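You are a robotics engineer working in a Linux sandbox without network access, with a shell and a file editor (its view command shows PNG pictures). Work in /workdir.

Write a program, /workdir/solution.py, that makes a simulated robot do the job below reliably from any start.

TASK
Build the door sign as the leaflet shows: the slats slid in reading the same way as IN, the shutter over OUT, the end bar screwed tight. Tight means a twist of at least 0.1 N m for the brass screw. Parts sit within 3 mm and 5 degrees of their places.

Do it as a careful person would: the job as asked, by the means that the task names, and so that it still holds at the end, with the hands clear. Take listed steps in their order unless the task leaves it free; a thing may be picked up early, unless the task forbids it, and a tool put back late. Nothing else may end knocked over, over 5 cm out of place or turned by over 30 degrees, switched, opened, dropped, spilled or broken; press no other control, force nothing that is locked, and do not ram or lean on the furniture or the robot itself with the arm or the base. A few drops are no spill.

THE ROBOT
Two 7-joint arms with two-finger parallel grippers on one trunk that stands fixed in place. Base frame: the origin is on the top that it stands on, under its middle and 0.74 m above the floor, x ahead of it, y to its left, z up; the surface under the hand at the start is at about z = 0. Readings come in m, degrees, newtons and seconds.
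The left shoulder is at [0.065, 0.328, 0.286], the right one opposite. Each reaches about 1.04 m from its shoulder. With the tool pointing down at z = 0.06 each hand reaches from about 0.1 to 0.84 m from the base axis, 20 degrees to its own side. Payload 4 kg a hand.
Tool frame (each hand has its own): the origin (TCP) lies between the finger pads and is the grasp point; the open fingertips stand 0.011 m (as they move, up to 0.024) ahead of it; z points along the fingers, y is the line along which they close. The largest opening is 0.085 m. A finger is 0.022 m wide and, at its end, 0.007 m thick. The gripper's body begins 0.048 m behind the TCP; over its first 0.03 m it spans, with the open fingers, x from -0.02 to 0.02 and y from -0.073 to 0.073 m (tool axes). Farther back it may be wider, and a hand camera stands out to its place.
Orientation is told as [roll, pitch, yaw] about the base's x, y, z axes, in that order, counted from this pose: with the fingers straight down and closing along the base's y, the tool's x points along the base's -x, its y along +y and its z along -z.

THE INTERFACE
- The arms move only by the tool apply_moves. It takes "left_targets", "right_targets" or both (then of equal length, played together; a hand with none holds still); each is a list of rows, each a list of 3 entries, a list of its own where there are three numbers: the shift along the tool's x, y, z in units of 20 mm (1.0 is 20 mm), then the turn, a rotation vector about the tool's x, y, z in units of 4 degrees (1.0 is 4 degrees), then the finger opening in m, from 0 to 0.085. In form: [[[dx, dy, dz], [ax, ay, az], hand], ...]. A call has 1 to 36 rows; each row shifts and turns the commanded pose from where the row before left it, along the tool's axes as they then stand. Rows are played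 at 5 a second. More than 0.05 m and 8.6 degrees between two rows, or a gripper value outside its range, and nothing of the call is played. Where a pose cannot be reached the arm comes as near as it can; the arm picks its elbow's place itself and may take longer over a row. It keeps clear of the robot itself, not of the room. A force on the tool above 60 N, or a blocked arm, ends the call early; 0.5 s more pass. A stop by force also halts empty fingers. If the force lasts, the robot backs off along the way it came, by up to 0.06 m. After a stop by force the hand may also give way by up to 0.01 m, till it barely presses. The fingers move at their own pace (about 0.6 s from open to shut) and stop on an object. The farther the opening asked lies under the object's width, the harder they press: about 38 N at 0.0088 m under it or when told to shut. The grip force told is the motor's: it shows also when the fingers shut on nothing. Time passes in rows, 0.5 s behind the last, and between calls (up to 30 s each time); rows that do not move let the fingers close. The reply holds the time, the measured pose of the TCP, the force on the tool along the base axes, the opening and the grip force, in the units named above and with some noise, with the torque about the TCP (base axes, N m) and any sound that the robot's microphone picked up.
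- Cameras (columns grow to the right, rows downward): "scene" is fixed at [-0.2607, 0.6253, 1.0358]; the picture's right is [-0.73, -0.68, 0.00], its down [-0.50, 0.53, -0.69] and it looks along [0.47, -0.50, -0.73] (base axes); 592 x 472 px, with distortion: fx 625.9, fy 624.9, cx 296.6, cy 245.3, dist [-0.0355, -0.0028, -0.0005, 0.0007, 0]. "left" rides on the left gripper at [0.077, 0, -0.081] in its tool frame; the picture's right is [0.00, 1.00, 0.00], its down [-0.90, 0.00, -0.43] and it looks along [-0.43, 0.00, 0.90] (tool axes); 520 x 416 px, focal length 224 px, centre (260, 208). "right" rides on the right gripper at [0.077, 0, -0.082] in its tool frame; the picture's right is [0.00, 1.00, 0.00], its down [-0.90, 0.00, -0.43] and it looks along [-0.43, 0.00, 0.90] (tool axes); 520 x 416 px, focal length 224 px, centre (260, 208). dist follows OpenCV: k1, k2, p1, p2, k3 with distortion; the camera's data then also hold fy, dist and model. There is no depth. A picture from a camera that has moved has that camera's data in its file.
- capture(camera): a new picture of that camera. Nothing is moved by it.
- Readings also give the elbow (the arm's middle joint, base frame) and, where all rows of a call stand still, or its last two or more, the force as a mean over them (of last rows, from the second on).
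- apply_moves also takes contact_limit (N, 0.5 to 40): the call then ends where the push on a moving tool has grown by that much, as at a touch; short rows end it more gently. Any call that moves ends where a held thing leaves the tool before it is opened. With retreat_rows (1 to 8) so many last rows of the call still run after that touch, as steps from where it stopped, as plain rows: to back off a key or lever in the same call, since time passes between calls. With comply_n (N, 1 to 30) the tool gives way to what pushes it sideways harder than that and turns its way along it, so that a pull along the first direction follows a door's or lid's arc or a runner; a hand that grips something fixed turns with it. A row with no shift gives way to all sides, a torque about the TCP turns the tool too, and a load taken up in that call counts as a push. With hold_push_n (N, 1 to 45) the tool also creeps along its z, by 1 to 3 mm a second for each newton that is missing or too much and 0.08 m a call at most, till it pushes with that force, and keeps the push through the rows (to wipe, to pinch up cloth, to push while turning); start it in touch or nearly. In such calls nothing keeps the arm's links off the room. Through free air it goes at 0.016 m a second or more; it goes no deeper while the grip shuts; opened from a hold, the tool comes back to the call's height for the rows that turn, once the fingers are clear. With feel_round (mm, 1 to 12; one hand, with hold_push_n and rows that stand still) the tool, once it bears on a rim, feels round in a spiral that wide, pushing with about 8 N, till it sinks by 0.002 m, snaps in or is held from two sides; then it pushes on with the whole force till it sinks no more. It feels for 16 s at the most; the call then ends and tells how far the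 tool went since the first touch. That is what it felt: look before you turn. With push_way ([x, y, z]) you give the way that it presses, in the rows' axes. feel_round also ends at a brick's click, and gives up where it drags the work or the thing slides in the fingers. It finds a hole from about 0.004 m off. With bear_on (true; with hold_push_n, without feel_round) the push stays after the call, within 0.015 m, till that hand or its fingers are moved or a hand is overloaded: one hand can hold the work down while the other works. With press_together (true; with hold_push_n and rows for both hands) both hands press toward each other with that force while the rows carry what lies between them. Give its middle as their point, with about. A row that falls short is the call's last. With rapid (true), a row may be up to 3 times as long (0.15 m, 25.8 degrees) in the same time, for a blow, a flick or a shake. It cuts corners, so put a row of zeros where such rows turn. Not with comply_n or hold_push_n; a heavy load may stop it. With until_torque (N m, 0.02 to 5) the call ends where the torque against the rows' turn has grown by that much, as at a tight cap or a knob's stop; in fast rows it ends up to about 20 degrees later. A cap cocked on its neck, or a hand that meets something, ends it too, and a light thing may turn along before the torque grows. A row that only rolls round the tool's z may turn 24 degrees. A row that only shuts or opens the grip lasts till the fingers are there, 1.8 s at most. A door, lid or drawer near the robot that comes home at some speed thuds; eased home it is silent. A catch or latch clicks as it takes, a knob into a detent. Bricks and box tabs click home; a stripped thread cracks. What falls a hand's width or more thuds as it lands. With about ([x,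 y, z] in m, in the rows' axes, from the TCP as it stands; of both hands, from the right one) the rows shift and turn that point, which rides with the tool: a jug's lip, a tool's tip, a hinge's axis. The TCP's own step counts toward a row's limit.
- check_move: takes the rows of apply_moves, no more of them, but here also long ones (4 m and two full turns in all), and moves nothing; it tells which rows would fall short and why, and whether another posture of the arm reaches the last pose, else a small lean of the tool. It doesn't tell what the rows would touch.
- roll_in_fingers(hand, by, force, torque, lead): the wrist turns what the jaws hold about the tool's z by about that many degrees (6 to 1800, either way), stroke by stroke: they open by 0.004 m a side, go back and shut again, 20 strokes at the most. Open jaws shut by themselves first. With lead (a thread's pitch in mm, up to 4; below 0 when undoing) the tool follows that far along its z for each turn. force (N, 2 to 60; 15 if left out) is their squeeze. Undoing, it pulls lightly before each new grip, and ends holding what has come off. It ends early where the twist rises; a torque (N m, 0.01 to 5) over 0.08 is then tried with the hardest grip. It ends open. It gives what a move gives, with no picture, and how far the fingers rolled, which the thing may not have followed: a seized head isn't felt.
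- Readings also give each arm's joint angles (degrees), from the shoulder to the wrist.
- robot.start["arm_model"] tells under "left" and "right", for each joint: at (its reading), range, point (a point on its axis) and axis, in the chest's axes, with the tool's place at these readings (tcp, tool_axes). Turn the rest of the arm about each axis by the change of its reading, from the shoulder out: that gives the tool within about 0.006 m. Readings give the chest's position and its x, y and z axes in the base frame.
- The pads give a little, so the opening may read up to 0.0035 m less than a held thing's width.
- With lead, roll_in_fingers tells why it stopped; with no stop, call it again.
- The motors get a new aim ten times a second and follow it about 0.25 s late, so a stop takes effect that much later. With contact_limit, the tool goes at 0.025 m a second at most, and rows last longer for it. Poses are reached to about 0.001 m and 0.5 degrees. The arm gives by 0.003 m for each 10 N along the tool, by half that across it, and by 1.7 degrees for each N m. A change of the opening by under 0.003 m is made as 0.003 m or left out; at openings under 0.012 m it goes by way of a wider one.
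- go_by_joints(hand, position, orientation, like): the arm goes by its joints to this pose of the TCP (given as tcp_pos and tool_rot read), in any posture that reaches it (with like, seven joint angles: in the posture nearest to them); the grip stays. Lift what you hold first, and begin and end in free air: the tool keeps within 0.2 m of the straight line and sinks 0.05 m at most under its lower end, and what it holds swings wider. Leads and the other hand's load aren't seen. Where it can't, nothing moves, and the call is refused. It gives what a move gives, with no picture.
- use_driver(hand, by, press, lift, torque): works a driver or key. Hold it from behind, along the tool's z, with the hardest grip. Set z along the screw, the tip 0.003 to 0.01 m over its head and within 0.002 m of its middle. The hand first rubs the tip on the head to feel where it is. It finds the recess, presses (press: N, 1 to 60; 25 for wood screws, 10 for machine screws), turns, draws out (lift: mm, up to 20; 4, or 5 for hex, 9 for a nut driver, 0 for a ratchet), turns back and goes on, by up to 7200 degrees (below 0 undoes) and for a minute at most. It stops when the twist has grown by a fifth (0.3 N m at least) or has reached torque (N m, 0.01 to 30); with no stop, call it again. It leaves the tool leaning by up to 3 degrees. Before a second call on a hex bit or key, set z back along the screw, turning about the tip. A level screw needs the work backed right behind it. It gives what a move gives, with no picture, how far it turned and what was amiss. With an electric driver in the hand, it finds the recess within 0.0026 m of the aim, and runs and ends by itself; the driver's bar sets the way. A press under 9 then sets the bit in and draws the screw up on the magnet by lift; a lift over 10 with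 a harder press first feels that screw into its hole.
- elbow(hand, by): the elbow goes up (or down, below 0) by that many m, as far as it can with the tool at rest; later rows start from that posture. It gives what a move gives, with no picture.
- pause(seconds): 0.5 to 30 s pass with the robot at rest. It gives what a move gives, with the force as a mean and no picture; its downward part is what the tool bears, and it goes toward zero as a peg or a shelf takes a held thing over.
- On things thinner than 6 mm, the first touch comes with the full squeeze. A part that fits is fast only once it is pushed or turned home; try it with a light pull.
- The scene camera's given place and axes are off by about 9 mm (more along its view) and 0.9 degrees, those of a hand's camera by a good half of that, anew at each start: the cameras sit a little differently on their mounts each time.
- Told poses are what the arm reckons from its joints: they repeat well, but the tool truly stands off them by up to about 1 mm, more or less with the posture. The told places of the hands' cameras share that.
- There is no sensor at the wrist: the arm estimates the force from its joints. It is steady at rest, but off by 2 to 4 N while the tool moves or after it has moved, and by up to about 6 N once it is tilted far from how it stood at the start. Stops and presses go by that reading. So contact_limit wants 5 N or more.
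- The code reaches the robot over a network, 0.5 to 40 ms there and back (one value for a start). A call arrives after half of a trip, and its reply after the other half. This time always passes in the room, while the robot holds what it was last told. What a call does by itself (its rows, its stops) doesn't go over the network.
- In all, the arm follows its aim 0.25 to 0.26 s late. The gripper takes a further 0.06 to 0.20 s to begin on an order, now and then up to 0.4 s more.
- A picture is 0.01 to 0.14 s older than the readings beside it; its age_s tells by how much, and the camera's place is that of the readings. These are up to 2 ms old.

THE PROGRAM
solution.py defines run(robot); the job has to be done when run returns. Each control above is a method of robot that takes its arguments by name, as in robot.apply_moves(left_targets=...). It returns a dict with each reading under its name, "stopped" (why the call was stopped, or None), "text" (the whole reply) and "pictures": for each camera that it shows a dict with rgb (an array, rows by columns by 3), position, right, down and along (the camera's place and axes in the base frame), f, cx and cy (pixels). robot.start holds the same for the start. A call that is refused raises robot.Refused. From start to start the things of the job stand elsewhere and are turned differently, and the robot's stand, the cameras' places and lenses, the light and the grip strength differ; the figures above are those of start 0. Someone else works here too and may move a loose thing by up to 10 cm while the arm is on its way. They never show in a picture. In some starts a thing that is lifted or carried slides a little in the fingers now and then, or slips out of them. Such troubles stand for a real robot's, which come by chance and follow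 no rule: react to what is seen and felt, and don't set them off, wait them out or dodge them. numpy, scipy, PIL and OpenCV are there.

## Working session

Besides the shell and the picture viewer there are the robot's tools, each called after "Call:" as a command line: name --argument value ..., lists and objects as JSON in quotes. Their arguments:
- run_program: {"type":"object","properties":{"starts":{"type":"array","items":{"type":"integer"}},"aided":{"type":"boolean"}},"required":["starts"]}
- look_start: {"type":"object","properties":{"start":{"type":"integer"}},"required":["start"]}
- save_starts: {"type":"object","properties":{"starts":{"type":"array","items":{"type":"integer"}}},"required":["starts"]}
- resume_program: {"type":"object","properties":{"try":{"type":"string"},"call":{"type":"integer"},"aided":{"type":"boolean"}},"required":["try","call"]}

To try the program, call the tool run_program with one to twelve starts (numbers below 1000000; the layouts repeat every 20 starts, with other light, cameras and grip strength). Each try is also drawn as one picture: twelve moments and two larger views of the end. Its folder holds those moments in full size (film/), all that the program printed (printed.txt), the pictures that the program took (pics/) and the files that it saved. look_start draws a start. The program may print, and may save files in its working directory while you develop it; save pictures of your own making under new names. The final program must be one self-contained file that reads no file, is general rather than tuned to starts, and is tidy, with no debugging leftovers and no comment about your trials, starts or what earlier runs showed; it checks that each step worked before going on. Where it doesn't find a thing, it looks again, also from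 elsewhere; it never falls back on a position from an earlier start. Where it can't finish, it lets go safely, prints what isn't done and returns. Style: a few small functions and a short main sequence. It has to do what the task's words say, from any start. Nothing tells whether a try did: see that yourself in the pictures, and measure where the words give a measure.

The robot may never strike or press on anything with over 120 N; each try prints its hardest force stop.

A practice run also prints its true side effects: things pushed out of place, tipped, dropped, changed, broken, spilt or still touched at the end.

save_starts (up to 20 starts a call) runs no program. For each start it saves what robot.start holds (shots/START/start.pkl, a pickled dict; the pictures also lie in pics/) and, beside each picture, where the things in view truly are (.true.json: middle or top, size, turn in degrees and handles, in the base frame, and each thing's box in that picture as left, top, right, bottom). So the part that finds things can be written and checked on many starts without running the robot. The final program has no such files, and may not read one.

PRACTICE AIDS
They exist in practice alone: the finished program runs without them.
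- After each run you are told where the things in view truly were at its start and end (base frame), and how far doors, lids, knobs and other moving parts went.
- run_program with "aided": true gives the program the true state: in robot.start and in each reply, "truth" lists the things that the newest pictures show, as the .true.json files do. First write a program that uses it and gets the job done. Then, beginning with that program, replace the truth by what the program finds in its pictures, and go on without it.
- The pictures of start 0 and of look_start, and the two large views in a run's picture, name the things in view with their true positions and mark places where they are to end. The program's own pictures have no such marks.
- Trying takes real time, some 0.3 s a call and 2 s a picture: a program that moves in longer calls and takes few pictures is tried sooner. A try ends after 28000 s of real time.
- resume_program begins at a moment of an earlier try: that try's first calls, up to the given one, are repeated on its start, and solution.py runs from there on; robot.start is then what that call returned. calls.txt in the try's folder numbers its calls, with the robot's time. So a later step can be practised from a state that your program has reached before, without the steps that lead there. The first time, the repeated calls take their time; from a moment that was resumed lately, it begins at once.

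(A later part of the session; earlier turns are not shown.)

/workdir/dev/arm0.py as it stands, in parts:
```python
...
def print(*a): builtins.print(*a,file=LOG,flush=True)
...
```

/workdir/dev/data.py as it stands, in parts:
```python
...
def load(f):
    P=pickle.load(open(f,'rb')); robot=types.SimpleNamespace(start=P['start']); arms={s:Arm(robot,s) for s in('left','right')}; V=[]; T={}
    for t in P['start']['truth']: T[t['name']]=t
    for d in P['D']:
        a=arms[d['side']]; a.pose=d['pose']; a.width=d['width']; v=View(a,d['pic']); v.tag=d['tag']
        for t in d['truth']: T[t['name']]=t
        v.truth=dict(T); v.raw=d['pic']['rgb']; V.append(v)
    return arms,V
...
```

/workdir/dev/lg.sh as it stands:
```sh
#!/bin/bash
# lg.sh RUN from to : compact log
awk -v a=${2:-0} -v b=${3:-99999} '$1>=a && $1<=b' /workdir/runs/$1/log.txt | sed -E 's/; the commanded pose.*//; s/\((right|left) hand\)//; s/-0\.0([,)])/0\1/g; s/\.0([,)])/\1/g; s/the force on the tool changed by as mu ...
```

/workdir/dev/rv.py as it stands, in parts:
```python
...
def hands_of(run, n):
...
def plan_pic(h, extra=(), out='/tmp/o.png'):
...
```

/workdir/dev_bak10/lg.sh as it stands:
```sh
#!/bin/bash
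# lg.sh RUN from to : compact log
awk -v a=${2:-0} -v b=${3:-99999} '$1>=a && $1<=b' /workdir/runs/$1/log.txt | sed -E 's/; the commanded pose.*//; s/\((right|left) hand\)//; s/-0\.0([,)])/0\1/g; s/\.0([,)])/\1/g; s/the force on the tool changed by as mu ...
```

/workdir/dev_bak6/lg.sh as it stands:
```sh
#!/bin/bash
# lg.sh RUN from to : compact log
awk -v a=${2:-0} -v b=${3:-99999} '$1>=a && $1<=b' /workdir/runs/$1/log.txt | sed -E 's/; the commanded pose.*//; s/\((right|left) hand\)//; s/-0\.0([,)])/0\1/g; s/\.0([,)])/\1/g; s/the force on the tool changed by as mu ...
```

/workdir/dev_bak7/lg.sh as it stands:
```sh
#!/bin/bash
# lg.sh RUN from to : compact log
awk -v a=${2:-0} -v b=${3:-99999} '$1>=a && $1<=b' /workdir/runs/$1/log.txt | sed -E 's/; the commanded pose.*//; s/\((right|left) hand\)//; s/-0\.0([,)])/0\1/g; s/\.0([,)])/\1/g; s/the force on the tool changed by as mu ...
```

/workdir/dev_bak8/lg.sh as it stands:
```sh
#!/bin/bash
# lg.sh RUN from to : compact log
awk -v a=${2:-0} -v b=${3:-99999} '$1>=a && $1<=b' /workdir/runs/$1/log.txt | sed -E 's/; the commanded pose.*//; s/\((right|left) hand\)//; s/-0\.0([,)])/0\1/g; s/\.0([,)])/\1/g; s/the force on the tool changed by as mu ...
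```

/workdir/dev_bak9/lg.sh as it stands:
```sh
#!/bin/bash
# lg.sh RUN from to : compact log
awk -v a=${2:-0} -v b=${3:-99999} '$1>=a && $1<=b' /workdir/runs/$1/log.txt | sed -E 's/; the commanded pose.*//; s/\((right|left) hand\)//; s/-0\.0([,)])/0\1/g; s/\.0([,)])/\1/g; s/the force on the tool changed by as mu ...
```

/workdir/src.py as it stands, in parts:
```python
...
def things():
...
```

Call:
run_program --starts '[100,101,102,106,107,109,110,114,115,116,118,119]' --aided true

```text
start 100: the program ran to its end; ended at 1145 s after 682 calls; force stops 0; side effects: none; picture: runs/064_start100/film.png
truly, at the start (base frame, m): door sign board middle [0.21, 0.083, 0.012], turned -88.0 degrees; name slat middle [0.468, 0.16, 0.006], turned -90.0 degrees; hours slat middle [0.373, 0.062, 0.006], turned 118.0 degrees; shutter middle [0.34, -0.152, 0.011], turned 117.0 degrees; end bar middle [0.478, -0.025, 0.008], turned 7.0 degrees; brass screw middle [0.382, 0.208, 0.004], turned 147.0 degrees; screw holder middle [0.418, -0.135, 0.009], turned -90.0 degrees; letter c middle [0.441, 0.401, 0.008], turned -104.0 degrees; leaflet middle [0.632, 0.07, 0.133], turned -90.0 degrees; letter e middle [0.433, 0.48, 0.008], turned -84.0 degrees; letter i middle [0.441, 0.56, 0.008], turned -110.0 degrees; insulating tape middle [0.66, 0.51, 0.01], turned 90.0 degrees; mug middle [0.65, -0.31, 0.048], turned 130.0 degrees; letter a middle [0.433, 0.64, 0.008], turned -80.0 degrees; cross screwdriver middle [0.218, 0.29, 0.015], turned -156.0 degrees
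truly, at the end (base frame, m): door sign board middle [0.218, 0.094, 0.012], turned -95.0 degrees; name slat middle [0.255, 0.111, 0.022], turned -95.0 degrees; hours slat middle [0.219, 0.114, 0.022], turned -95.0 degrees; shutter middle [0.187, 0.157, 0.027], turned -95.0 degrees; end bar middle [0.211, 0.024, 0.018], turned 85.0 degrees; brass screw middle [0.211, 0.024, 0.017], turned -70.0 degrees; name board middle [0.298, 0.68, 0.013], turned -90.0 degrees; cross screwdriver middle [0.236, 0.271, 0.015], turned 151.0 degrees; letter e middle [0.433, 0.48, 0.008], turned -84.0 degrees; letter i middle [0.441, 0.56, 0.008], turned -110.0 degrees; letter a middle [0.433, 0.64, 0.008], turned -80.0 degrees; letter c middle [0.441, 0.401, 0.008], turned -104.0 degrees
Stopped: the screwdriver is not back in its place. Not done: put the screwdriver back

start 101: the program ran to its end; ended at 818 s after 480 calls; force stops 1, the hardest at 60 N; side effects: none; picture: runs/064_start101/film.png
truly, at the start (base frame, m): door sign board middle [0.156, -0.572, 0.012], turned 113.0 degrees; name slat middle [0.436, -0.446, 0.006], turned -104.0 degrees; hours slat middle [0.306, -0.578, 0.006], turned -83.0 degrees; shutter middle [0.432, -0.586, 0.011], turned -5.0 degrees; end bar middle [0.325, -0.424, 0.008], turned 134.0 degrees; brass screw middle [0.398, -0.844, 0.004], turned -90.0 degrees; letter i middle [0.441, -0.04, 0.008], turned -110.0 degrees; insulating tape middle [0.66, -0.09, 0.01], turned 90.0 degrees; letter e middle [0.433, -0.12, 0.008], turned -84.0 degrees; screw holder middle [0.418, -0.735, 0.009], turned -90.0 degrees; letter a middle [0.433, 0.04, 0.008], turned -80.0 degrees; steel parts dish middle [0.64, 0.08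, 0.021], turned 90.0 degrees; letter c middle [0.441, -0.199, 0.008], turned -104.0 degrees; letter m middle [0.441, 0.12, 0.008], turned -95.0 degrees; name board middle [0.298, 0.08, 0.013], turned -90.0 degrees; letter s middle [0.433, 0.2, 0.008], turned -75.0 degrees
truly, at the end (base frame, m): door sign board middle [0.137, -0.586, 0.012], turned 13.0 degrees; name slat middle [0.109, -0.556, 0.022], turned 13.0 degrees; hours slat middle [0.117, -0.591, 0.022], turned 13.0 degrees; shutter middle [0.086, -0.635, 0.027], turned -168.0 degrees; end bar middle [0.205, -0.571, 0.018], turned 12.0 degrees; brass screw middle [0.205, -0.571, 0.017], turned 86.0 degrees; cross screwdriver middle [0.337, -0.293, 0.015], turned 161.0 degrees

start 102: the program ran to its end; ended at 1111 s after 616 calls; force stops 0; side effects: none; picture: runs/064_start102/film.png
truly, at the start (base frame, m): door sign board middle [0.196, 0.098, 0.012], turned 43.0 degrees; name slat middle [0.377, -0.029, 0.006], turned -132.0 degrees; hours slat middle [0.328, 0.067, 0.006], turned -146.0 degrees; shutter middle [0.08, -0.117, 0.011], turned -76.0 degrees; end bar middle [0.204, -0.158, 0.008], turned -121.0 degrees; brass screw middle [0.008, -0.08, 0.004], turned 68.0 degrees; leaflet middle [0.425, -0.185, 0.133], turned -135.0 degrees; letter c middle [0.525, 0.183, 0.008], turned -149.0 degrees; letter e middle [0.575, 0.245, 0.008], turned -129.0 degrees; cross screwdriver middle [0.351, 0.273, 0.015], turned 121.0 degrees; letter i middle [0.637, 0.296, 0.008], turned -155.0 degrees; letter a middle [0.688, 0.358, 0.008], turned -125.0 degrees; insulating tape middle [0.757, 0.106, 0.01], turned 45.0 degrees; name board middle [0.621, 0.482, 0.013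], turned -135.0 degrees; letter m middle [0.75, 0.409, 0.008], turned -140.0 degrees; screw holder middle [0.129, -0.179, 0.009], turned -135.0 degrees
truly, at the end (base frame, m): door sign board middle [0.135, 0.142, 0.012], turned -12.0 degrees; name slat middle [0.123, 0.181, 0.022], turned -12.0 degrees; hours slat middle [0.116, 0.146, 0.022], turned -12.0 degrees; shutter middle [0.068, 0.119, 0.027], turned 168.0 degrees; end bar middle [0.204, 0.127, 0.018], turned 168.0 degrees; brass screw middle [0.204, 0.127, 0.017], turned -84.0 degrees; mug middle [0.17, -0.467, 0.048], turned 85.0 degrees; screw holder middle [0.129, -0.179, 0.009], turned -135.0 degrees; cross screwdriver middle [0.35, 0.272, 0.015], turned 121.0 degrees

start 106: the program ran to its end; ended at 1468 s after 951 calls; force stops 0; side effects: none; picture: runs/064_start106/film.png
truly, at the start (base frame, m): door sign board middle [0.246, 0.087, 0.012], turned -43.0 degrees; name slat middle [0.494, 0.086, 0.006], turned -97.0 degrees; hours slat middle [0.412, 0.172, 0.006], turned -90.0 degrees; shutter middle [0.241, -0.11, 0.011], turned 95.0 degrees; end bar middle [0.421, -0.001, 0.008], turned -173.0 degrees; brass screw middle [0.49, -0.159, 0.004], turned 61.0 degrees; screw holder middle [0.418, -0.135, 0.009], turned -90.0 degrees; letter c middle [0.441, 0.401, 0.008], turned -104.0 degrees; letter e middle [0.433, 0.48, 0.008], turned -84.0 degrees; letter i middle [0.441, 0.56, 0.008], turned -110.0 degrees; leaflet middle [0.632, 0.07, 0.133], turned -90.0 degrees; letter a middle [0.433, 0.64, 0.008], turned -80.0 degrees; insulating tape middle [0.66, 0.51, 0.01], turned 90.0 degrees; cross screwdriver middle [0.237, 0.31, 0.015], turned -168.0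 degrees
truly, at the end (base frame, m): door sign board middle [0.252, 0.099, 0.012], turned -65.0 degrees; name slat middle [0.276, 0.133, 0.022], turned -65.0 degrees; hours slat middle [0.243, 0.117, 0.022], turned -65.0 degrees; shutter middle [0.193, 0.139, 0.027], turned 115.0 degrees; end bar middle [0.281, 0.036, 0.018], turned -66.0 degrees; cross screwdriver middle [0.237, 0.309, 0.015], turned -170.0 degrees; name board middle [0.298, 0.68, 0.013], turned -90.0 degrees

start 107: the program ran to its end; ended at 1232 s after 729 calls; force stops 0; side effects: letter c was pushed out of place; letter e was pushed out of place; bench tape was pushed out of place; picture: runs/064_start107/film.png
truly, at the start (base frame, m): door sign board middle [0.194, 0.005, 0.012], turned -113.0 degrees; name slat middle [0.408, 0.035, 0.006], turned -92.0 degrees; hours slat middle [0.355, -0.053, 0.006], turned -90.0 degrees; shutter middle [0.463, -0.299, 0.011], turned -94.0 degrees; end bar middle [0.159, -0.2, 0.008], turned 15.0 degrees; brass screw middle [0.329, -0.178, 0.004], turned 157.0 degrees; leaflet middle [0.582, -0.03, 0.133], turned -90.0 degrees; screw holder middle [0.368, -0.235, 0.009], turned -90.0 degrees; light switch rocker middle [0.686, -0.4, 0.553], turned to 7.0 degrees (shut -7.0, open 7.0); mug middle [0.6, -0.41, 0.048], turned 130.0 degrees; letter c middle [0.391, 0.301, 0.008], turned -104.0 degrees; cross screwdriver middle [0.231, 0.215, 0.015], turned 158.0 degrees
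truly, at the end (base frame, m): door sign board middle [0.201, 0.044, 0.012], turned -127.0 degrees; name slat middle [0.24, 0.037, 0.022], turned -127.0 degrees; hours slat middle [0.212, 0.058, 0.022], turned -127.0 degrees; shutter middle [0.208, 0.113, 0.027], turned 53.0 degrees; end bar middle [0.158, -0.012, 0.018], turned 53.0 degrees; name board middle [0.238, 0.597, 0.013], turned -91.0 degrees; letter c middle [0.336, 0.413, 0.008], turned -82.0 degrees; letter e middle [0.374, 0.445, 0.008], turned -106.0 degrees; letter a middle [0.383, 0.54, 0.008], turned -80.0 degrees; letter i middle [0.391, 0.466, 0.008], turned -106.0 degrees; cross screwdriver middle [0.231, 0.214, 0.015], turned 157.0 degrees; letter m middle [0.391, 0.62, 0.008], turned -95.0 degrees; letter s middle [0.383, 0.7, 0.008], turned -75.0 degrees
truly, parts that move: light switch rocker turns from -7 (shut) to 7 (open) degrees: 7 at the start, 7 to 7 on the way, 7 at the end
Stopped: the screwdriver is not back in its place. Not done: put the screwdriver back

start 109: the program ran to its end; ended at 1032 s after 571 calls; force stops 0; side effects: none; picture: runs/064_start109/film.png
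truly, at the start (base frame, m): door sign board middle [0.2, 0.006, 0.012], turned 59.0 degrees; name slat middle [0.465, 0.142, 0.006], turned 104.0 degrees; hours slat middle [0.383, 0.068, 0.006], turned -89.0 degrees; end bar middle [0.48, -0.132, 0.008], turned 12.0 degrees; brass screw middle [0.442, 0.002, 0.004], turned 28.0 degrees; screw holder middle [0.418, -0.185, 0.009], turned -90.0 degrees; leaflet middle [0.632, 0.02, 0.133], turned -90.0 degrees; mug middle [0.65, -0.36, 0.048], turned 130.0 degrees; cross screwdriver middle [0.295, 0.234, 0.015], turned 180.0 degrees; letter c middle [0.441, 0.351, 0.008], turned -104.0 degrees; letter e middle [0.433, 0.43, 0.008], turned -84.0 degrees
truly, at the end (base frame, m): door sign board middle [0.19, 0.011, 0.012], turned 38.0 degrees; name slat middle [0.152, 0.026, 0.022], turned 38.0 degrees; hours slat middle [0.175, -0.001, 0.022], turned 39.0 degrees; shutter middle [0.165, -0.055, 0.027], turned 38.0 degrees; end bar middle [0.245, 0.054, 0.018], turned 38.0 degrees; brass screw middle [0.245, 0.054, 0.017], turned -49.0 degrees; name board middle [0.298, 0.63, 0.013], turned -90.0 degrees; cross screwdriver middle [0.295, 0.236, 0.015], turned 177.0 degrees; letter e middle [0.433, 0.43, 0.008], turned -84.0 degrees; letter a middle [0.433, 0.59, 0.008], turned -80.0 degrees; letter i middle [0.441, 0.51, 0.008], turned -110.0 degrees

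start 110: the program ran to its end; ended at 1089 s after 629 calls; force stops 0; side effects: none; picture: runs/064_start110/film.png
truly, at the start (base frame, m): door sign board middle [0.216, 0.128, 0.012], turned 91.0 degrees; name slat middle [0.435, 0.146, 0.006], turned -86.0 degrees; hours slat middle [0.37, 0.138, 0.006], turned -84.0 degrees; shutter middle [0.269, -0.05, 0.011], turned -139.0 degrees; end bar middle [0.385, -0.08, 0.008], turned 98.0 degrees; brass screw middle [0.423, 0.008, 0.004], turned -145.0 degrees; leaflet middle [0.582, 0.07, 0.133], turned -90.0 degrees; cross screwdriver middle [0.32, 0.297, 0.015], turned 179.0 degrees; screw holder middle [0.368, -0.135, 0.009], turned -90.0 degrees; letter c middle [0.391, 0.401, 0.008], turned -104.0 degrees; letter e middle [0.383, 0.48, 0.008], turned -84.0 degrees; insulating tape middle [0.61, 0.51, 0.01], turned 90.0 degrees; letter i middle [0.391, 0.56, 0.008], turned -110.0 degrees; mug middle [0.6, -0.31, 0.048], turned 130.0 degrees; letter a middle [0.383, 0.64, 0.008], turned -80.0 degrees
truly, at the end (base frame, m): door sign board middle [0.192, 0.083, 0.012], turned 29.0 degrees; name slat middle [0.157, 0.105, 0.022], turned 29.0 degrees; hours slat middle [0.176, 0.074, 0.022], turned 30.0 degrees; shutter middle [0.157, 0.022, 0.027], turned -151.0 degrees; end bar middle [0.253, 0.117, 0.018], turned -151.0 degrees; brass screw middle [0.253, 0.117, 0.017], turned 115.0 degrees; name board middle [0.248, 0.68, 0.013], turned -90.0 degrees; letter e middle [0.383, 0.48, 0.008], turned -84.0 degrees; letter i middle [0.391, 0.56, 0.008], turned -110.0 degrees; cross screwdriver middle [0.32, 0.295, 0.015], turned 179.0 degrees; letter c middle [0.391, 0.401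, 0.008], turned -104.0 degrees

start 114: the program ran to its end; ended at 923 s after 525 calls; force stops 0; side effects: none; picture: runs/064_start114/film.png
truly, at the start (base frame, m): door sign board middle [0.191, 0.093, 0.012], turned 99.0 degrees; name slat middle [0.459, 0.156, 0.006], turned -87.0 degrees; hours slat middle [0.318, 0.07, 0.006], turned -102.0 degrees; shutter middle [0.313, -0.092, 0.011], turned 178.0 degrees; end bar middle [0.398, -0.004, 0.008], turned -8.0 degrees; brass screw middle [0.475, -0.069, 0.004], turned -26.0 degrees; leaflet middle [0.609, -0.01, 0.133], turned -87.0 degrees; screw holder middle [0.418, -0.135, 0.009], turned -90.0 degrees; letter c middle [0.441, 0.401, 0.008], turned -104.0 degrees; letter e middle [0.433, 0.48, 0.008], turned -84.0 degrees; cross screwdriver middle [0.222, 0.342, 0.015], turned -148.0 degrees; letter i middle [0.441, 0.56, 0.008], turned -110.0 degrees; mug middle [0.65, -0.31, 0.048], turned 130.0 degrees; insulating tape middle [0.66, 0.51, 0.01], turned 90.0 degrees
truly, at the end (base frame, m): door sign board middle [0.153, 0.141, 0.012], turned 12.0 degrees; name slat middle [0.126, 0.172, 0.022], turned 12.0 degrees; hours slat middle [0.133, 0.137, 0.022], turned 12.0 degrees; shutter middle [0.101, 0.093, 0.027], turned 12.0 degrees; end bar middle [0.221, 0.155, 0.018], turned 12.0 degrees; brass screw middle [0.221, 0.155, 0.017], turned 117.0 degrees; cross screwdriver middle [0.222, 0.342, 0.015], turned -149.0 degrees; letter c middle [0.441, 0.401, 0.008], turned -104.0 degrees

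start 115: the program ran to its end; ended at 947 s after 535 calls; force stops 0; side effects: none; picture: runs/064_start115/film.png
truly, at the start (base frame, m): door sign board middle [0.224, 0.078, 0.012], turned 8.0 degrees; name slat middle [0.478, 0.155, 0.006], turned -92.0 degrees; hours slat middle [0.41, 0.179, 0.006], turned -85.0 degrees; shutter middle [0.2, -0.054, 0.011], turned 170.0 degrees; end bar middle [0.245, -0.205, 0.008], turned 26.0 degrees; brass screw middle [0.317, -0.045, 0.004], turned 71.0 degrees; screw holder middle [0.418, -0.135, 0.009], turned -90.0 degrees; leaflet middle [0.621, 0.034, 0.133], turned -89.0 degrees; cross screwdriver middle [0.271, 0.269, 0.015], turned -155.0 degrees; letter c middle [0.441, 0.401, 0.008], turned -104.0 degrees; mug middle [0.65, -0.31, 0.048], turned 130.0 degrees; letter e middle [0.433, 0.48, 0.008], turned -84.0 degrees
truly, at the end (base frame, m): door sign board middle [0.214, 0.089, 0.012], turned -3.0 degrees; name slat middle [0.196, 0.126, 0.022], turned -2.0 degrees; hours slat middle [0.194, 0.09, 0.022], turned -3.0 degrees; shutter middle [0.152, 0.055, 0.027], turned -3.0 degrees; end bar middle [0.284, 0.086, 0.018], turned -3.0 degrees; brass screw middle [0.284, 0.086, 0.017], turned 98.0 degrees; name board middle [0.298, 0.68, 0.013], turned -90.0 degrees; cross screwdriver middle [0.272, 0.269, 0.015], turned -155.0 degrees; letter c middle [0.441, 0.401, 0.008], turned -104.0 degrees

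start 116: the program ran to its end; ended at 1243 s after 741 calls; force stops 0; side effects: none; picture: runs/064_start116/film.png
truly, at the start (base frame, m): door sign board middle [0.262, 0.093, 0.012], turned 89.0 degrees; name slat middle [0.435, -0.072, 0.006], turned -45.0 degrees; hours slat middle [0.39, 0.181, 0.006], turned -76.0 degrees; shutter middle [0.31, -0.319, 0.011], turned -63.0 degrees; end bar middle [0.291, -0.16, 0.008], turned 134.0 degrees; brass screw middle [0.267, -0.048, 0.004], turned -94.0 degrees; letter c middle [0.441, 0.351, 0.008], turned -104.0 degrees; leaflet middle [0.631, 0.031, 0.133], turned -89.0 degrees; screw holder middle [0.418, -0.185, 0.009], turned -90.0 degrees; letter e middle [0.433, 0.43, 0.008], turned -84.0 degrees; cross screwdriver middle [0.264, 0.299, 0.015], turned -179.0 degrees; letter i middle [0.441, 0.51, 0.008], turned -110.0 degrees; insulating tape middle [0.66, 0.46, 0.01], turned 90.0 degrees; letter a middle [0.433, 0.59, 0.008], turned -80.0 degrees; mug middle [0.65, -0.36, 0.048], turned 130.0 degrees; steel parts dish middle [0.64, 0.63, 0.021], turned 90.0 degrees
truly, at the end (base frame, m): door sign board middle [0.195, 0.122, 0.012], turned 16.0 degrees; name slat middle [0.165, 0.15, 0.022], turned 16.0 degrees; hours slat middle [0.177, 0.116, 0.022], turned 17.0 degrees; shutter middle [0.147, 0.07, 0.027], turned -164.0 degrees; end bar middle [0.262, 0.141, 0.018], turned -164.0 degrees; brass screw middle [0.262, 0.141, 0.017], turned 59.0 degrees; name board middle [0.298, 0.63, 0.013], turned -90.0 degrees; cross screwdriver middle [0.265, 0.298, 0.015], turned 180.0 degrees; letter e middle [0.433, 0.43, 0.008], turned -84.0 degrees; letter i middle [0.441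, 0.51, 0.008], turned -110.0 degrees

start 118: the program ran to its end; ended at 1222 s after 778 calls; force stops 0; side effects: none; picture: runs/064_start118/film.png
truly, at the start (base frame, m): door sign board middle [0.179, 0.124, 0.012], turned 85.0 degrees; name slat middle [0.449, 0.158, 0.006], turned -126.0 degrees; hours slat middle [0.315, -0.001, 0.006], turned -78.0 degrees; shutter middle [0.453, -0.221, 0.011], turned 106.0 degrees; end bar middle [0.463, -0.026, 0.008], turned -175.0 degrees; brass screw middle [0.336, -0.193, 0.004], turned -100.0 degrees; leaflet middle [0.632, 0.07, 0.133], turned -90.0 degrees; screw holder middle [0.418, -0.135, 0.009], turned -90.0 degrees; cross screwdriver middle [0.32, 0.295, 0.015], turned 176.0 degrees; mug middle [0.65, -0.31, 0.048], turned 130.0 degrees; letter c middle [0.441, 0.401, 0.008], turned -104.0 degrees; letter e middle [0.433, 0.48, 0.008], turned -84.0 degrees; letter i middle [0.441, 0.56, 0.008], turned -110.0 degrees
truly, at the end (base frame, m): door sign board middle [0.135, 0.096, 0.012], turned 26.0 degrees; name slat middle [0.102, 0.119, 0.022], turned 26.0 degrees; hours slat middle [0.117, 0.087, 0.022], turned 26.0 degrees; shutter middle [0.096, 0.037, 0.027], turned 25.0 degrees; end bar middle [0.199, 0.126, 0.018], turned -155.0 degrees; brass screw middle [0.198, 0.126, 0.017], turned 67.0 degrees; name board middle [0.298, 0.68, 0.013], turned -90.0 degrees; cross screwdriver middle [0.32, 0.296, 0.015], turned 175.0 degrees; letter e middle [0.433, 0.48, 0.008], turned -84.0 degrees; letter i middle [0.441, 0.56, 0.008], turned -110.0 degrees; letter a middle [0.433, 0.64, 0.008], turned -80.0 degrees; letter c middle [0.441, 0.401, 0.008], turned -104.0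 degrees

start 119: the program ran to its end; ended at 924 s after 516 calls; force stops 0; side effects: none; picture: runs/064_start119/film.png
truly, at the start (base frame, m): door sign board middle [0.234, 0.022, 0.012], turned -92.0 degrees; name slat middle [0.456, 0.109, 0.006], turned -88.0 degrees; hours slat middle [0.35, 0.034, 0.006], turned -88.0 degrees; shutter middle [0.446, -0.14, 0.011], turned 61.0 degrees; end bar middle [0.198, -0.135, 0.008], turned -94.0 degrees; brass screw middle [0.501, -0.05, 0.004], turned -46.0 degrees; leaflet middle [0.632, -0.03, 0.133], turned -90.0 degrees; letter c middle [0.441, 0.301, 0.008], turned -104.0 degrees; cross screwdriver middle [0.244, 0.227, 0.015], turned 155.0 degrees; screw holder middle [0.418, -0.235, 0.009], turned -90.0 degrees; letter e middle [0.433, 0.38, 0.008], turned -84.0 degrees; mug middle [0.65, -0.41, 0.048], turned 130.0 degrees; letter i middle [0.441, 0.46, 0.008], turned -110.0 degrees; insulating tape middle [0.66, 0.41, 0.01], turned 90.0 degrees
truly, at the end (base frame, m): door sign board middle [0.212, 0.028, 0.012], turned -64.0 degrees; name slat middle [0.235, 0.062, 0.022], turned -64.0 degrees; hours slat middle [0.203, 0.044, 0.022], turned -64.0 degrees; shutter middle [0.152, 0.067, 0.027], turned 116.0 degrees; name board middle [0.298, 0.58, 0.013], turned -90.0 degrees; cross screwdriver middle [0.244, 0.228, 0.015], turned 154.0 degrees; letter a middle [0.433, 0.54, 0.008], turned -80.0 degrees; letter i middle [0.441, 0.46, 0.008], turned -110.0 degrees; letter e middle [0.433, 0.38, 0.008], turned -84.0 degrees
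```

```bash
cd /workdir; for r in runs/064_*; do echo $r $(tail -1 $r/log.txt | cut -c1-170); done; n=$(grep " tighten" runs/064_start107/log.txt | head -1 | awk '{print $1}'); W=230 dev/lg.sh 064_start107 $n | grep -v -E "confirm|hole v|follow|gauge|touch" | head -120
```

```text
runs/064_start100 682 1145 END na(-20.2,35.4,22.0,0.0) ho(-20.0,-0.7,22.0,0.0) sh(-60.1,-36.4,27.0,0.0) en(70.3,-0.9,18.0,-90.0) sc(70.3,-0.9,17.0,25.0)
runs/064_start101 480 818 END na(-20.5,35.5,22.0,-0.0) ho(-20.6,-0.4,22.0,-0.0) sh(-60.7,-36.3,27.0,179.0) en(69.6,-0.7,18.0,89.0) sc(69.6,-0.7,17.0,73.0)
runs/064_start102 616 1111 END na(-19.8,35.7,22.0,0.0) ho(-19.4,-0.0,22.0,0.0) sh(-60.8,-36.4,27.0,-180.0) en(70.6,-0.3,18.0,-90.0) sc(70.6,-0.3,17.0,-72.0)
runs/064_start106 951 1468 END na(-20.7,36.1,22.0,0.0) ho(-20.1,-0.5,22.0,0.0) sh(-61.2,-36.6,27.0,180.0) en(69.4,-0.3,18.0,89.0) sc(69.4,-0.3,17.0,13.0)
runs/064_start107 729 1232 END na(-17.9,35.4,22.0,0.0) ho(-17.8,0.4,22.0,0.0) sh(-59.3,-35.9,27.0,-180.0) en(70.6,-0.6,18.0,-90.0) sc(70.6,-0.6,17.0,-13.0)
runs/064_start109 571 1032 END na(-20.7,35.2,22.0,-0.0) ho(-19.2,-0.2,22.0,1.0) sh(-60.3,-36.6,27.0,-0.0) en(69.8,0.0,18.0,90.0) sc(69.8,0.0,17.0,-87.0)
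runs/064_start110 629 1089 END na(-19.9,36.2,22.0,0.0) ho(-18.4,-0.1,22.0,1.0) sh(-60.2,-36.4,27.0,-180.0) en(69.8,0.2,18.0,-90.0) sc(69.8,0.2,17.0,86.0)
runs/064_start114 525 923 END na(-20.0,35.9,22.0,-0.0) ho(-20.4,0.2,22.0,-0.0) sh(-60.8,-36.1,27.0,-0.0) en(69.4,-0.4,18.0,90.0) sc(69.4,-0.4,17.0,105.0)
runs/064_start115 535 947 END na(-19.9,36.0,22.0,1.0) ho(-20.0,-0.0,22.0,0.0) sh(-60.1,-37.2,27.0,0.0) en(70.1,0.7,18.0,90.0) sc(70.1,0.7,17.0,101.0)
runs/064_start116 741 1243 END na(-21.1,35.2,22.0,0.0) ho(-19.0,-0.8,22.0,1.0) sh(-60.5,-36.8,27.0,-180.0) en(69.6,-0.2,18.0,-90.0) sc(69.6,-0.2,17.0,43.0)
runs/064_start118 778 1222 END na(-19.6,35.1,22.0,0.0) ho(-20.1,-0.2,22.0,0.0) sh(-60.9,-35.9,27.0,-1.0) en(70.7,-1.1,18.0,-91.0) sc(69.8,-0.7,17.0,41.0)
runs/064_start119 516 924 END na(-20.5,35.6,22.0,0.0) ho(-18.3,-1.1,22.0,0.0) sh(-61.4,-36.8,27.0,-180.0) en(69.3,0.7,18.0,90.0) sc(69.3,0.7,17.0,-107.0)
433 801 inspect 0.07 0 -> v433 na(-19,36.1,22,0) ho(-19.8,0.7,22,0) sh(-60.7,-36.3,27,180) en(69.7,-0.2,18,-90) sc(69.7,-0.2,17,12)
433 801 tighten screwdriver
433 801 bring screwdriver None
433 801 shift screwdriver [710] -> [1.167,R,(-45,0,27.5,0),(566.1,-321.5,0,0)] 
433 801 pick R screwdriver (-45,0,27.5,0)
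451 831 locate [v451] screwdriver [0.229, 0.214] 0.13 OK (228.1,213.5,0,158.3) true(-2.2,-2.5,15,-0.3) tilt0
456 836 close_on R screwdriver (-45,0,27.5,0) OK w33.2 f27.6
456 836 pick OK 
456 836 lay R (566.1,-321.5,0,0)
456 836 carry R (521,-321.5,26.5,0)
456 836 route [[-0.16, -28, 0, 22.774, 0.0],True]
468 860 carry OK 
472 865 bring -> [R,(119.3,-3,134.7,-132.0 p-32)] 
472 865 bring screwdriver None
472 865 pick L screwdriver (-78.6,0,23.4,0.0 p55)
486 887 locate [v486] screwdriver [0.566, -0.322] 0.13 OK (567.6,-321.9,0,-0.3) true(-0.7,0.9,15,0.3) tilt0
491 892 close_on L screwdriver (-78.6,0,23.4,0.0 p55) OK w33.6 f27.7
491 892 pick OK 
491 892 carry L (128.9,-99.6,181.9,-5.8 p-32)
491 892 route [[0, 0, 0, -4.682, 0.0],True]
495 901 carry OK 
496 901 steady L v496 OK [[0.5, 0.53], [-1.25, 0.2], [1.25, 0.92], [1.75, 0.3], [0, 0.61]] true(0.8,-0.1,18,70.0 p81) tilt 87
496 901 bring -> [L,(146.2,10.4,102,123.0 p-87)] 
496 901 drive L (146.2,10.4,102,123.0 p-87)
504 911 stroke L (163.1,-16.4,0,-53.9)
532 942 stroke OK 
532 942 drive OK 
532 942 lay L (566.6,-322.2,0,-0.1)
532 942 carry L (488,-322,24.3,0.1 p54)
532 942 route [[0.1, -8, 0, 14.045, 0.0],True]
539 955 carry OK 
548 967 inspect 0.07 0 -> v548 na(-18.9,35.4,22,0) ho(-19.1,0,22,0) sh(-59.6,-36,27,180) en(70,0.3,18,-90) sc(70,0.3,17,-13)
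548 967 feel 0.037
552 973 feel -> 0.03008 
552 973 push_home shutter -0.03575 0.012
565 992 inspect -0.0203 -0.03575 -> v565 na(-18.9,35.4,22,0) ho(-19.1,0,22,0) sh(-60.3,-36.8,27,180) en(70,0.3,18,-90) sc(70,0.3,17,-13)
565 992 put_back screwdriver
565 992 shift screwdriver [(228.1,213.9,0,158.3)] -> [1.337,R,(-60,0,27.5,0),(228.1,213.9,0,158.3)] 
565 992 pick R screwdriver (-60,0,27.5,0)
582 1019 locate [v582] screwdriver [0.567, -0.322] 0.13 OK (566.2,-321.9,0,-0.1) true(0.8,-0.1,15,0.1) tilt0
587 1024 close_on R screwdriver (-60,0,27.5,0) OK w33.6 f28.3
587 1024 pick OK 
587 1024 lay R (228.1,213.9,0,158.3)
587 1024 carry R (283.3,191.9,27.4,158.3)
587 1024 route [[-0.16, -28, 0, 23.093, 0.0],True]
599 1048 carry OK 
603 1053 shift screwdriver [(228.1,213.9,0,158.3)] -> [1.975,R,(-60,0,27.5,0),(228.1,213.9,0,158.3)] 
606 1055 locate [v606] screwdriver [0.228, 0.214] 0.13 NO (228.1,213.9,0,158.3) true(-2.6,-1.2,15,-0.3) tilt0
606 1055 find screwdriver
617 1067 locate [v610,v613,v617] screwdriver [0.228, 0.214] 0.25 0.22 True OK (232.1,211.3,0,157.3) true(2,-2.1,15,0.7) tilt0
617 1067 shift screwdriver [(228.1,213.9,0,158.3)] -> [1.846,R,(-60,0,27.5,0),(228.1,213.9,0,158.3)] 
622 1078 locate [v622] screwdriver [0.232, 0.211] 0.13 NO (232.1,211.3,0,157.3) true(2,-2.1,15,0.7) tilt0
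622 1078 find screwdriver
634 1091 locate [v626,v630,v634] screwdriver [0.232, 0.211] 0.25 0.22 True OK (231.7,211.4,0,157.3) true(1.6,-2.1,15,0.7) tilt0
634 1091 shift screwdriver [(228.1,213.9,0,158.3)] -> [1.856,R,(-60,0,27.5,0),(228.1,213.9,0,158.3)] 
639 1102 locate [v639] screwdriver [0.232, 0.211] 0.13 NO (231.7,211.4,0,157.3) true(1.6,-2.1,15,0.7) tilt0
639 1102 find screwdriver
653 1118 locate [v645,v649,v653] screwdriver [0.232, 0.211] 0.25 0.22 True OK (232.1,211.3,0,157.3) true(2.1,-2.1,15,0.7) tilt0
653 1118 shift screwdriver [(228.1,213.9,0,158.3)] -> [1.846,R,(-60,0,27.5,0),(228.1,213.9,0,158.3)] 
658 1128 locate [v658] screwdriver [0.232, 0.211] 0.13 NO (232.1,211.3,0,157.3) true(2.1,-2.1,15,0.7) tilt0
658 1128 find screwdriver
670 1142 locate [v662,v666,v670] screwdriver [0.232, 0.211] 0.25 0.22 True OK (231.9,211.1,0,157.3) true(1.9,-2.3,15,0.7) tilt0
670 1142 shift screwdriver [(228.1,213.9,0,158.3)] -> [1.838,R,(-60,0,27.5,0),(228.1,213.9,0,158.3)] 
675 1152 locate [v675] screwdriver [0.232, 0.211] 0.13 NO (231.9,211.1,0,157.3) true(1.9,-2.3,15,0.7) tilt0
675 1152 find screwdriver
686 1164 locate [v679,v683,v686] screwdriver [0.232, 0.211] 0.25 0.22 True OK (231.5,211.5,0,157.3) true(1.5,-2.1,15,0.7) tilt0
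686 1164 shift screwdriver [(228.1,213.9,0,158.3)] -> [1.852,R,(-60,0,27.5,0),(228.1,213.9,0,158.3)] 
691 1177 elbow right [61, 45, -11, 76, 9, 60, 84] 
693 1178 locate [v693] screwdriver [0.232, 0.212] 0.13 NO (231.5,211.5,0,157.3) true(1.5,-2.1,15,0.7) tilt0
693 1178 find screwdriver
706 1192 locate [v698,v702,v706] screwdriver [0.232, 0.212] 0.25 0.22 True OK (232,211.6,0,156.5) true(1.9,-1.8,15,0.5) tilt0
706 1192 shift screwdriver [(228.1,213.9,0,158.3)] -> [1.785,R,(-60,0,27.5,0),(228.1,213.9,0,158.3)] 
711 1203 locate [v711] screwdriver [0.232, 0.212] 0.13 NO (232,211.6,0,156.5) true(1.9,-1.8,15,0.5) tilt0
711 1203 find screwdriver
723 1216 locate [v715,v719,v723] screwdriver [0.232, 0.212] 0.25 0.22 True OK (231.7,211.4,0,156.4) true(1.7,-2.1,15,0.6) tilt0
729 1232 elbow right [-66, -14, 19, 135, 5, 58, -98] 
729 1232 END na(-17.9,35.4,22,0) ho(-17.8,0.4,22,0) sh(-59.3,-35.9,27,-180) en(70.6,-0.6,18,-90) sc(70.6,-0.6,17,-13)
```

View /workdir/runs/064_start107/film.png

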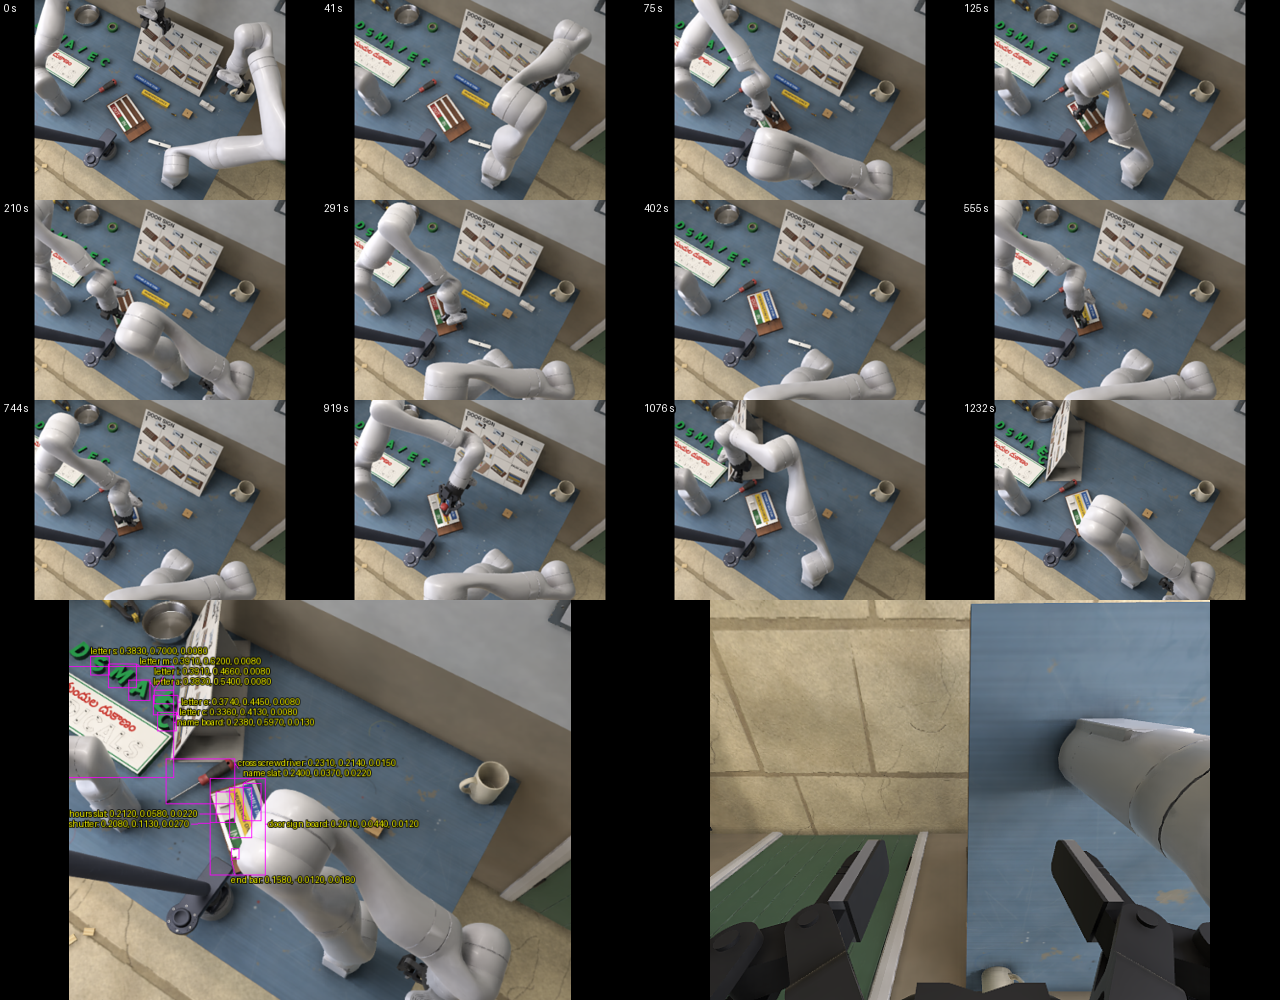

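```bash
cd /workdir; python3 - <<'E'
import pickle,numpy as np
V=pickle.load(open('runs/064_start107/views.pkl','rb'))
last=None
for v in V:
    t=v['truth'].get('leaflet'); 
    k=(t['centre'],t['yaw']) if t else None
    if k!=last: print(v['n'],k, t and t.get('size'))
    last=k
E
cd dev; python3 - <<'E'
from rv import *
h=hands_of('064_start107',433)
im=plan_pic(h)
b=h.bench
arm=h.arms[1]; d=h.things[6]
E
python3 rv.py 064_start107 0.75 486 548 582 585 606 610; cp /tmp/o.png /tmp/o2.png; python3 - <<'E'
from rv import *
h=hands_of('064_start107',433)
im=plan_pic(h)
E
```

```text
4 ([0.582, -0.03, 0.133], -90.0) [0.42, 0.193, 0.265]
486 ([0.59, -0.03, 0.133], -88.0) [0.42, 0.193, 0.265]
606 ([0.455, 0.373, 0.15], -143.0) [0.42, 0.193, 0.265]
610 ([0.474, 0.348, 0.133], -143.0) [0.42, 0.193, 0.265]
622 ([0.461, 0.371, 0.146], -144.0) [0.42, 0.193, 0.265]
626 ([0.473, 0.352, 0.133], -144.0) [0.42, 0.193, 0.265]
639 ([0.461, 0.369, 0.146], -145.0) [0.42, 0.193, 0.265]
645 ([0.472, 0.349, 0.133], -145.0) [0.42, 0.193, 0.265]
658 ([0.462, 0.367, 0.144], -146.0) [0.42, 0.193, 0.265]
662 ([0.472, 0.35, 0.133], -146.0) [0.42, 0.193, 0.265]
675 ([0.462, 0.366, 0.144], -146.0) [0.42, 0.193, 0.265]
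679 ([0.471, 0.35, 0.133], -146.0) [0.42, 0.193, 0.265]
693 ([0.462, 0.366, 0.144], -147.0) [0.42, 0.193, 0.265]
698 ([0.471, 0.349, 0.133], -147.0) [0.42, 0.193, 0.265]
711 ([0.464, 0.365, 0.141], -147.0) [0.42, 0.193, 0.265]
715 ([0.471, 0.352, 0.133], -148.0) [0.42, 0.193, 0.265]Traceback (most recent call last):
  File "/workdir/dev/rv.py", line 61, in <module>
    sheet([label(cv2.resize(R[n].raw[...,::-1],None,fx=k,fy=k,interpolation=cv2.INTER_CUBIC if k>1 else cv2.INTER_AREA),n) for n in ns],min(len(ns),max(1,int(1600/(520*k)))))
                            ~^^^
  File "/workdir/dev/rv.py", line 13, in __getitem__
    d=s.V[s.index[n]]; f=s.files[s.index[n]]; assert d['side'] in f
          ~~~~~~~^^^
KeyError: 585
```

View /tmp/o.png

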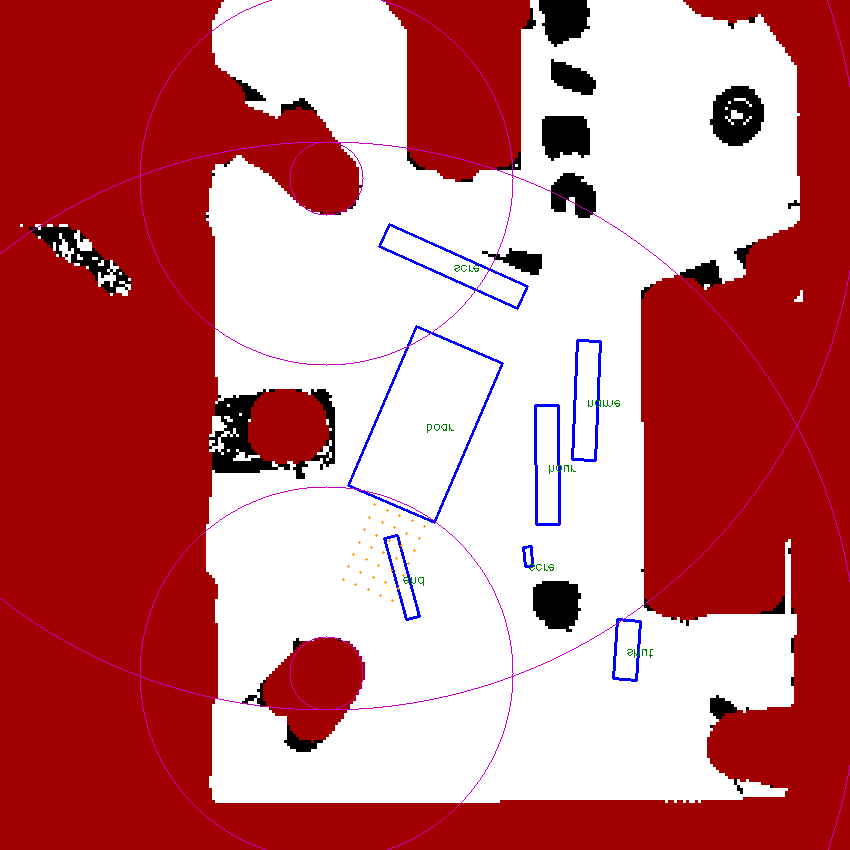

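```bash
cd /workdir; n=$(grep " tighten" runs/064_start100/log.txt | head -1 | awk '{print $1}'); W=200 dev/lg.sh 064_start100 $n | grep -v -E "confirm|hole v|follow|gauge|touch|locate|-> \[" | tail -40; grep shift runs/064_start100/log.txt | tail -4; echo; grep -B8 -A8 "passed its limit" runs/064_start101/log.txt | cut -c1-250
```

```text
515 903 stroke OK 
515 903 drive OK 
515 903 lay R (237.7,271.2,0,151.5)
515 903 carry R (307.1,233.6,23,151.6 p54)
515 903 route [[0.05, -16, 0, 0, 0.0],True]
521 914 carry OK 
530 925 inspect 0.07 0 -> v530 na(-20.2,36.4,22,0) ho(-20.1,0.2,22,0) sh(-59.1,-36.3,27,0) en(70.3,0.1,18,-90) sc(70.3,0.1,17,25)
530 925 feel 0.037
533 932 elbow right [78, 31, 16, 117, -14, 34, -58] 
536 936 feel -> 0.03028 
536 936 push_home shutter -0.03575 0.012
546 948 inspect -0.0203 -0.03575 -> v546 na(-20.2,35.4,22,0) ho(-20,-0.7,22,0) sh(-60.1,-36.4,27,0) en(70.3,-0.9,18,-90) sc(70.3,-0.9,17,25)
546 948 put_back screwdriver
546 948 pick R screwdriver (-40.6,0,26.7,0.0 p-20)
549 952 find screwdriver
560 965 pick NO 
560 965 pick R screwdriver (-40.6,0,26.7,0.0 p-20)
565 975 find screwdriver
576 987 pick NO 
576 987 pick R screwdriver (-40.6,0,26.7,0.0 p-20)
581 997 find screwdriver
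592 1010 pick NO 
592 1010 pick R screwdriver (-40.6,0,26.7,0.0 p-20)
597 1020 find screwdriver
608 1032 pick NO 
608 1032 pick R screwdriver (-40.6,0,26.7,0.0 p-20)
613 1043 find screwdriver
624 1055 pick NO 
624 1055 pick R screwdriver (-40.6,0,26.7,0.0 p-20)
629 1067 find screwdriver
640 1079 pick NO 
640 1079 pick R screwdriver (-40.6,0,26.7,0.0 p-20)
645 1089 find screwdriver
656 1102 pick NO 
656 1102 pick R screwdriver (-40.6,0,26.7,0.0 p-20)
661 1113 find screwdriver
672 1125 pick NO 
681 1144 elbow right [-55, -15, 28, 136, 8, 58, -102] 
682 1145 ! r wanted (60,-505,220,-180) at (55.7,-503.7,216.4,179.7) w85.2 None [-55, -15, 28, 136, 8, 58, -102]
682 1145 END na(-20.2,35.4,22,0) ho(-20,-0.7,22,0) sh(-60.1,-36.4,27,0) en(70.3,-0.9,18,-90) sc(70.3,-0.9,17,25)
 608 1032   shift  screwdriver [(221.6,290.8,0.0,-155.8)] -> [0.9486,R,(-40.6,0.0,26.7,0.0 p-20),(221.6,290.8,0.0,-155.8)] 
 624 1055   shift  screwdriver [(221.6,290.8,0.0,-155.8)] -> [0.9486,R,(-40.6,0.0,26.7,0.0 p-20),(221.6,290.8,0.0,-155.8)] 
 640 1079   shift  screwdriver [(221.6,290.8,0.0,-155.8)] -> [0.9486,R,(-40.6,0.0,26.7,0.0 p-20),(221.6,290.8,0.0,-155.8)] 
 656 1102   shift  screwdriver [(221.6,290.8,0.0,-155.8)] -> [0.9486,R,(-40.6,0.0,26.7,0.0 p-20),(221.6,290.8,0.0,-155.8)] 

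 182  299       hole v182 [-0.23, 0.292]
 182  299       hole v182 None
 182  299       hole v182 None
 182  299      locate  [v182] end bar [0.325, -0.423] 0.13 -> True (325.3,-423.4,0.0,44.4) true(-0.6,-0.3,8.0,179.6) tilt0
 182  299       hole v182 [-0.608, 0.285]
 182  299      confirm  v182 end bar -> True s0.91 (325.2,-423.4,0.0,44.4) true(-0.6,-0.3,8.0,179.6) tilt0
 184  301        hole v184 [-0.768, 0.196]
 184  301       confirm  v184 end bar -> True s0.87 (325.0,-423.3,0.0,44.5) true(-0.5,-0.5,8.0,179.5) tilt0
 186  304       ! r wanted (325.0,-423.3,36.2,44.5) at (324.4,-423.6,39.3,44.4) w0.0 stopped in row 1 (right hand): the force on the tool passed its limit at 60 N (the readings are from after the stop); the commanded pose is now the measured one 
 187  305      close_on  R end bar (0.0,0.0,36.2,0.0) -> False w30.8 f0.0
 188  306      find  end bar
 200  318       follow  [v193,v196,v200] -> True s0.76 (140.9,-600.7,0.0,24.1) true(1.3,0.2,12.0,-0.1) tilt0
 200  318       locate  [v193,v196,v200] end bar [0.325, -0.423] 0.25 0.22 True -> True (331.8,-430.6,0.0,44.4) true(-0.1,-0.4,8.0,179.6) tilt0
 200  318     pick -> False 
 200  318    bring -> [R,(70.9,0.8,15.7,-89.9)] 
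 200  318   lower_bar  end bar
 200  318    bring  end bar [[(70.0,0.0,51.9,-90.0)],[(70.0,0.0,51.9,90.0)]] 0.0103
```

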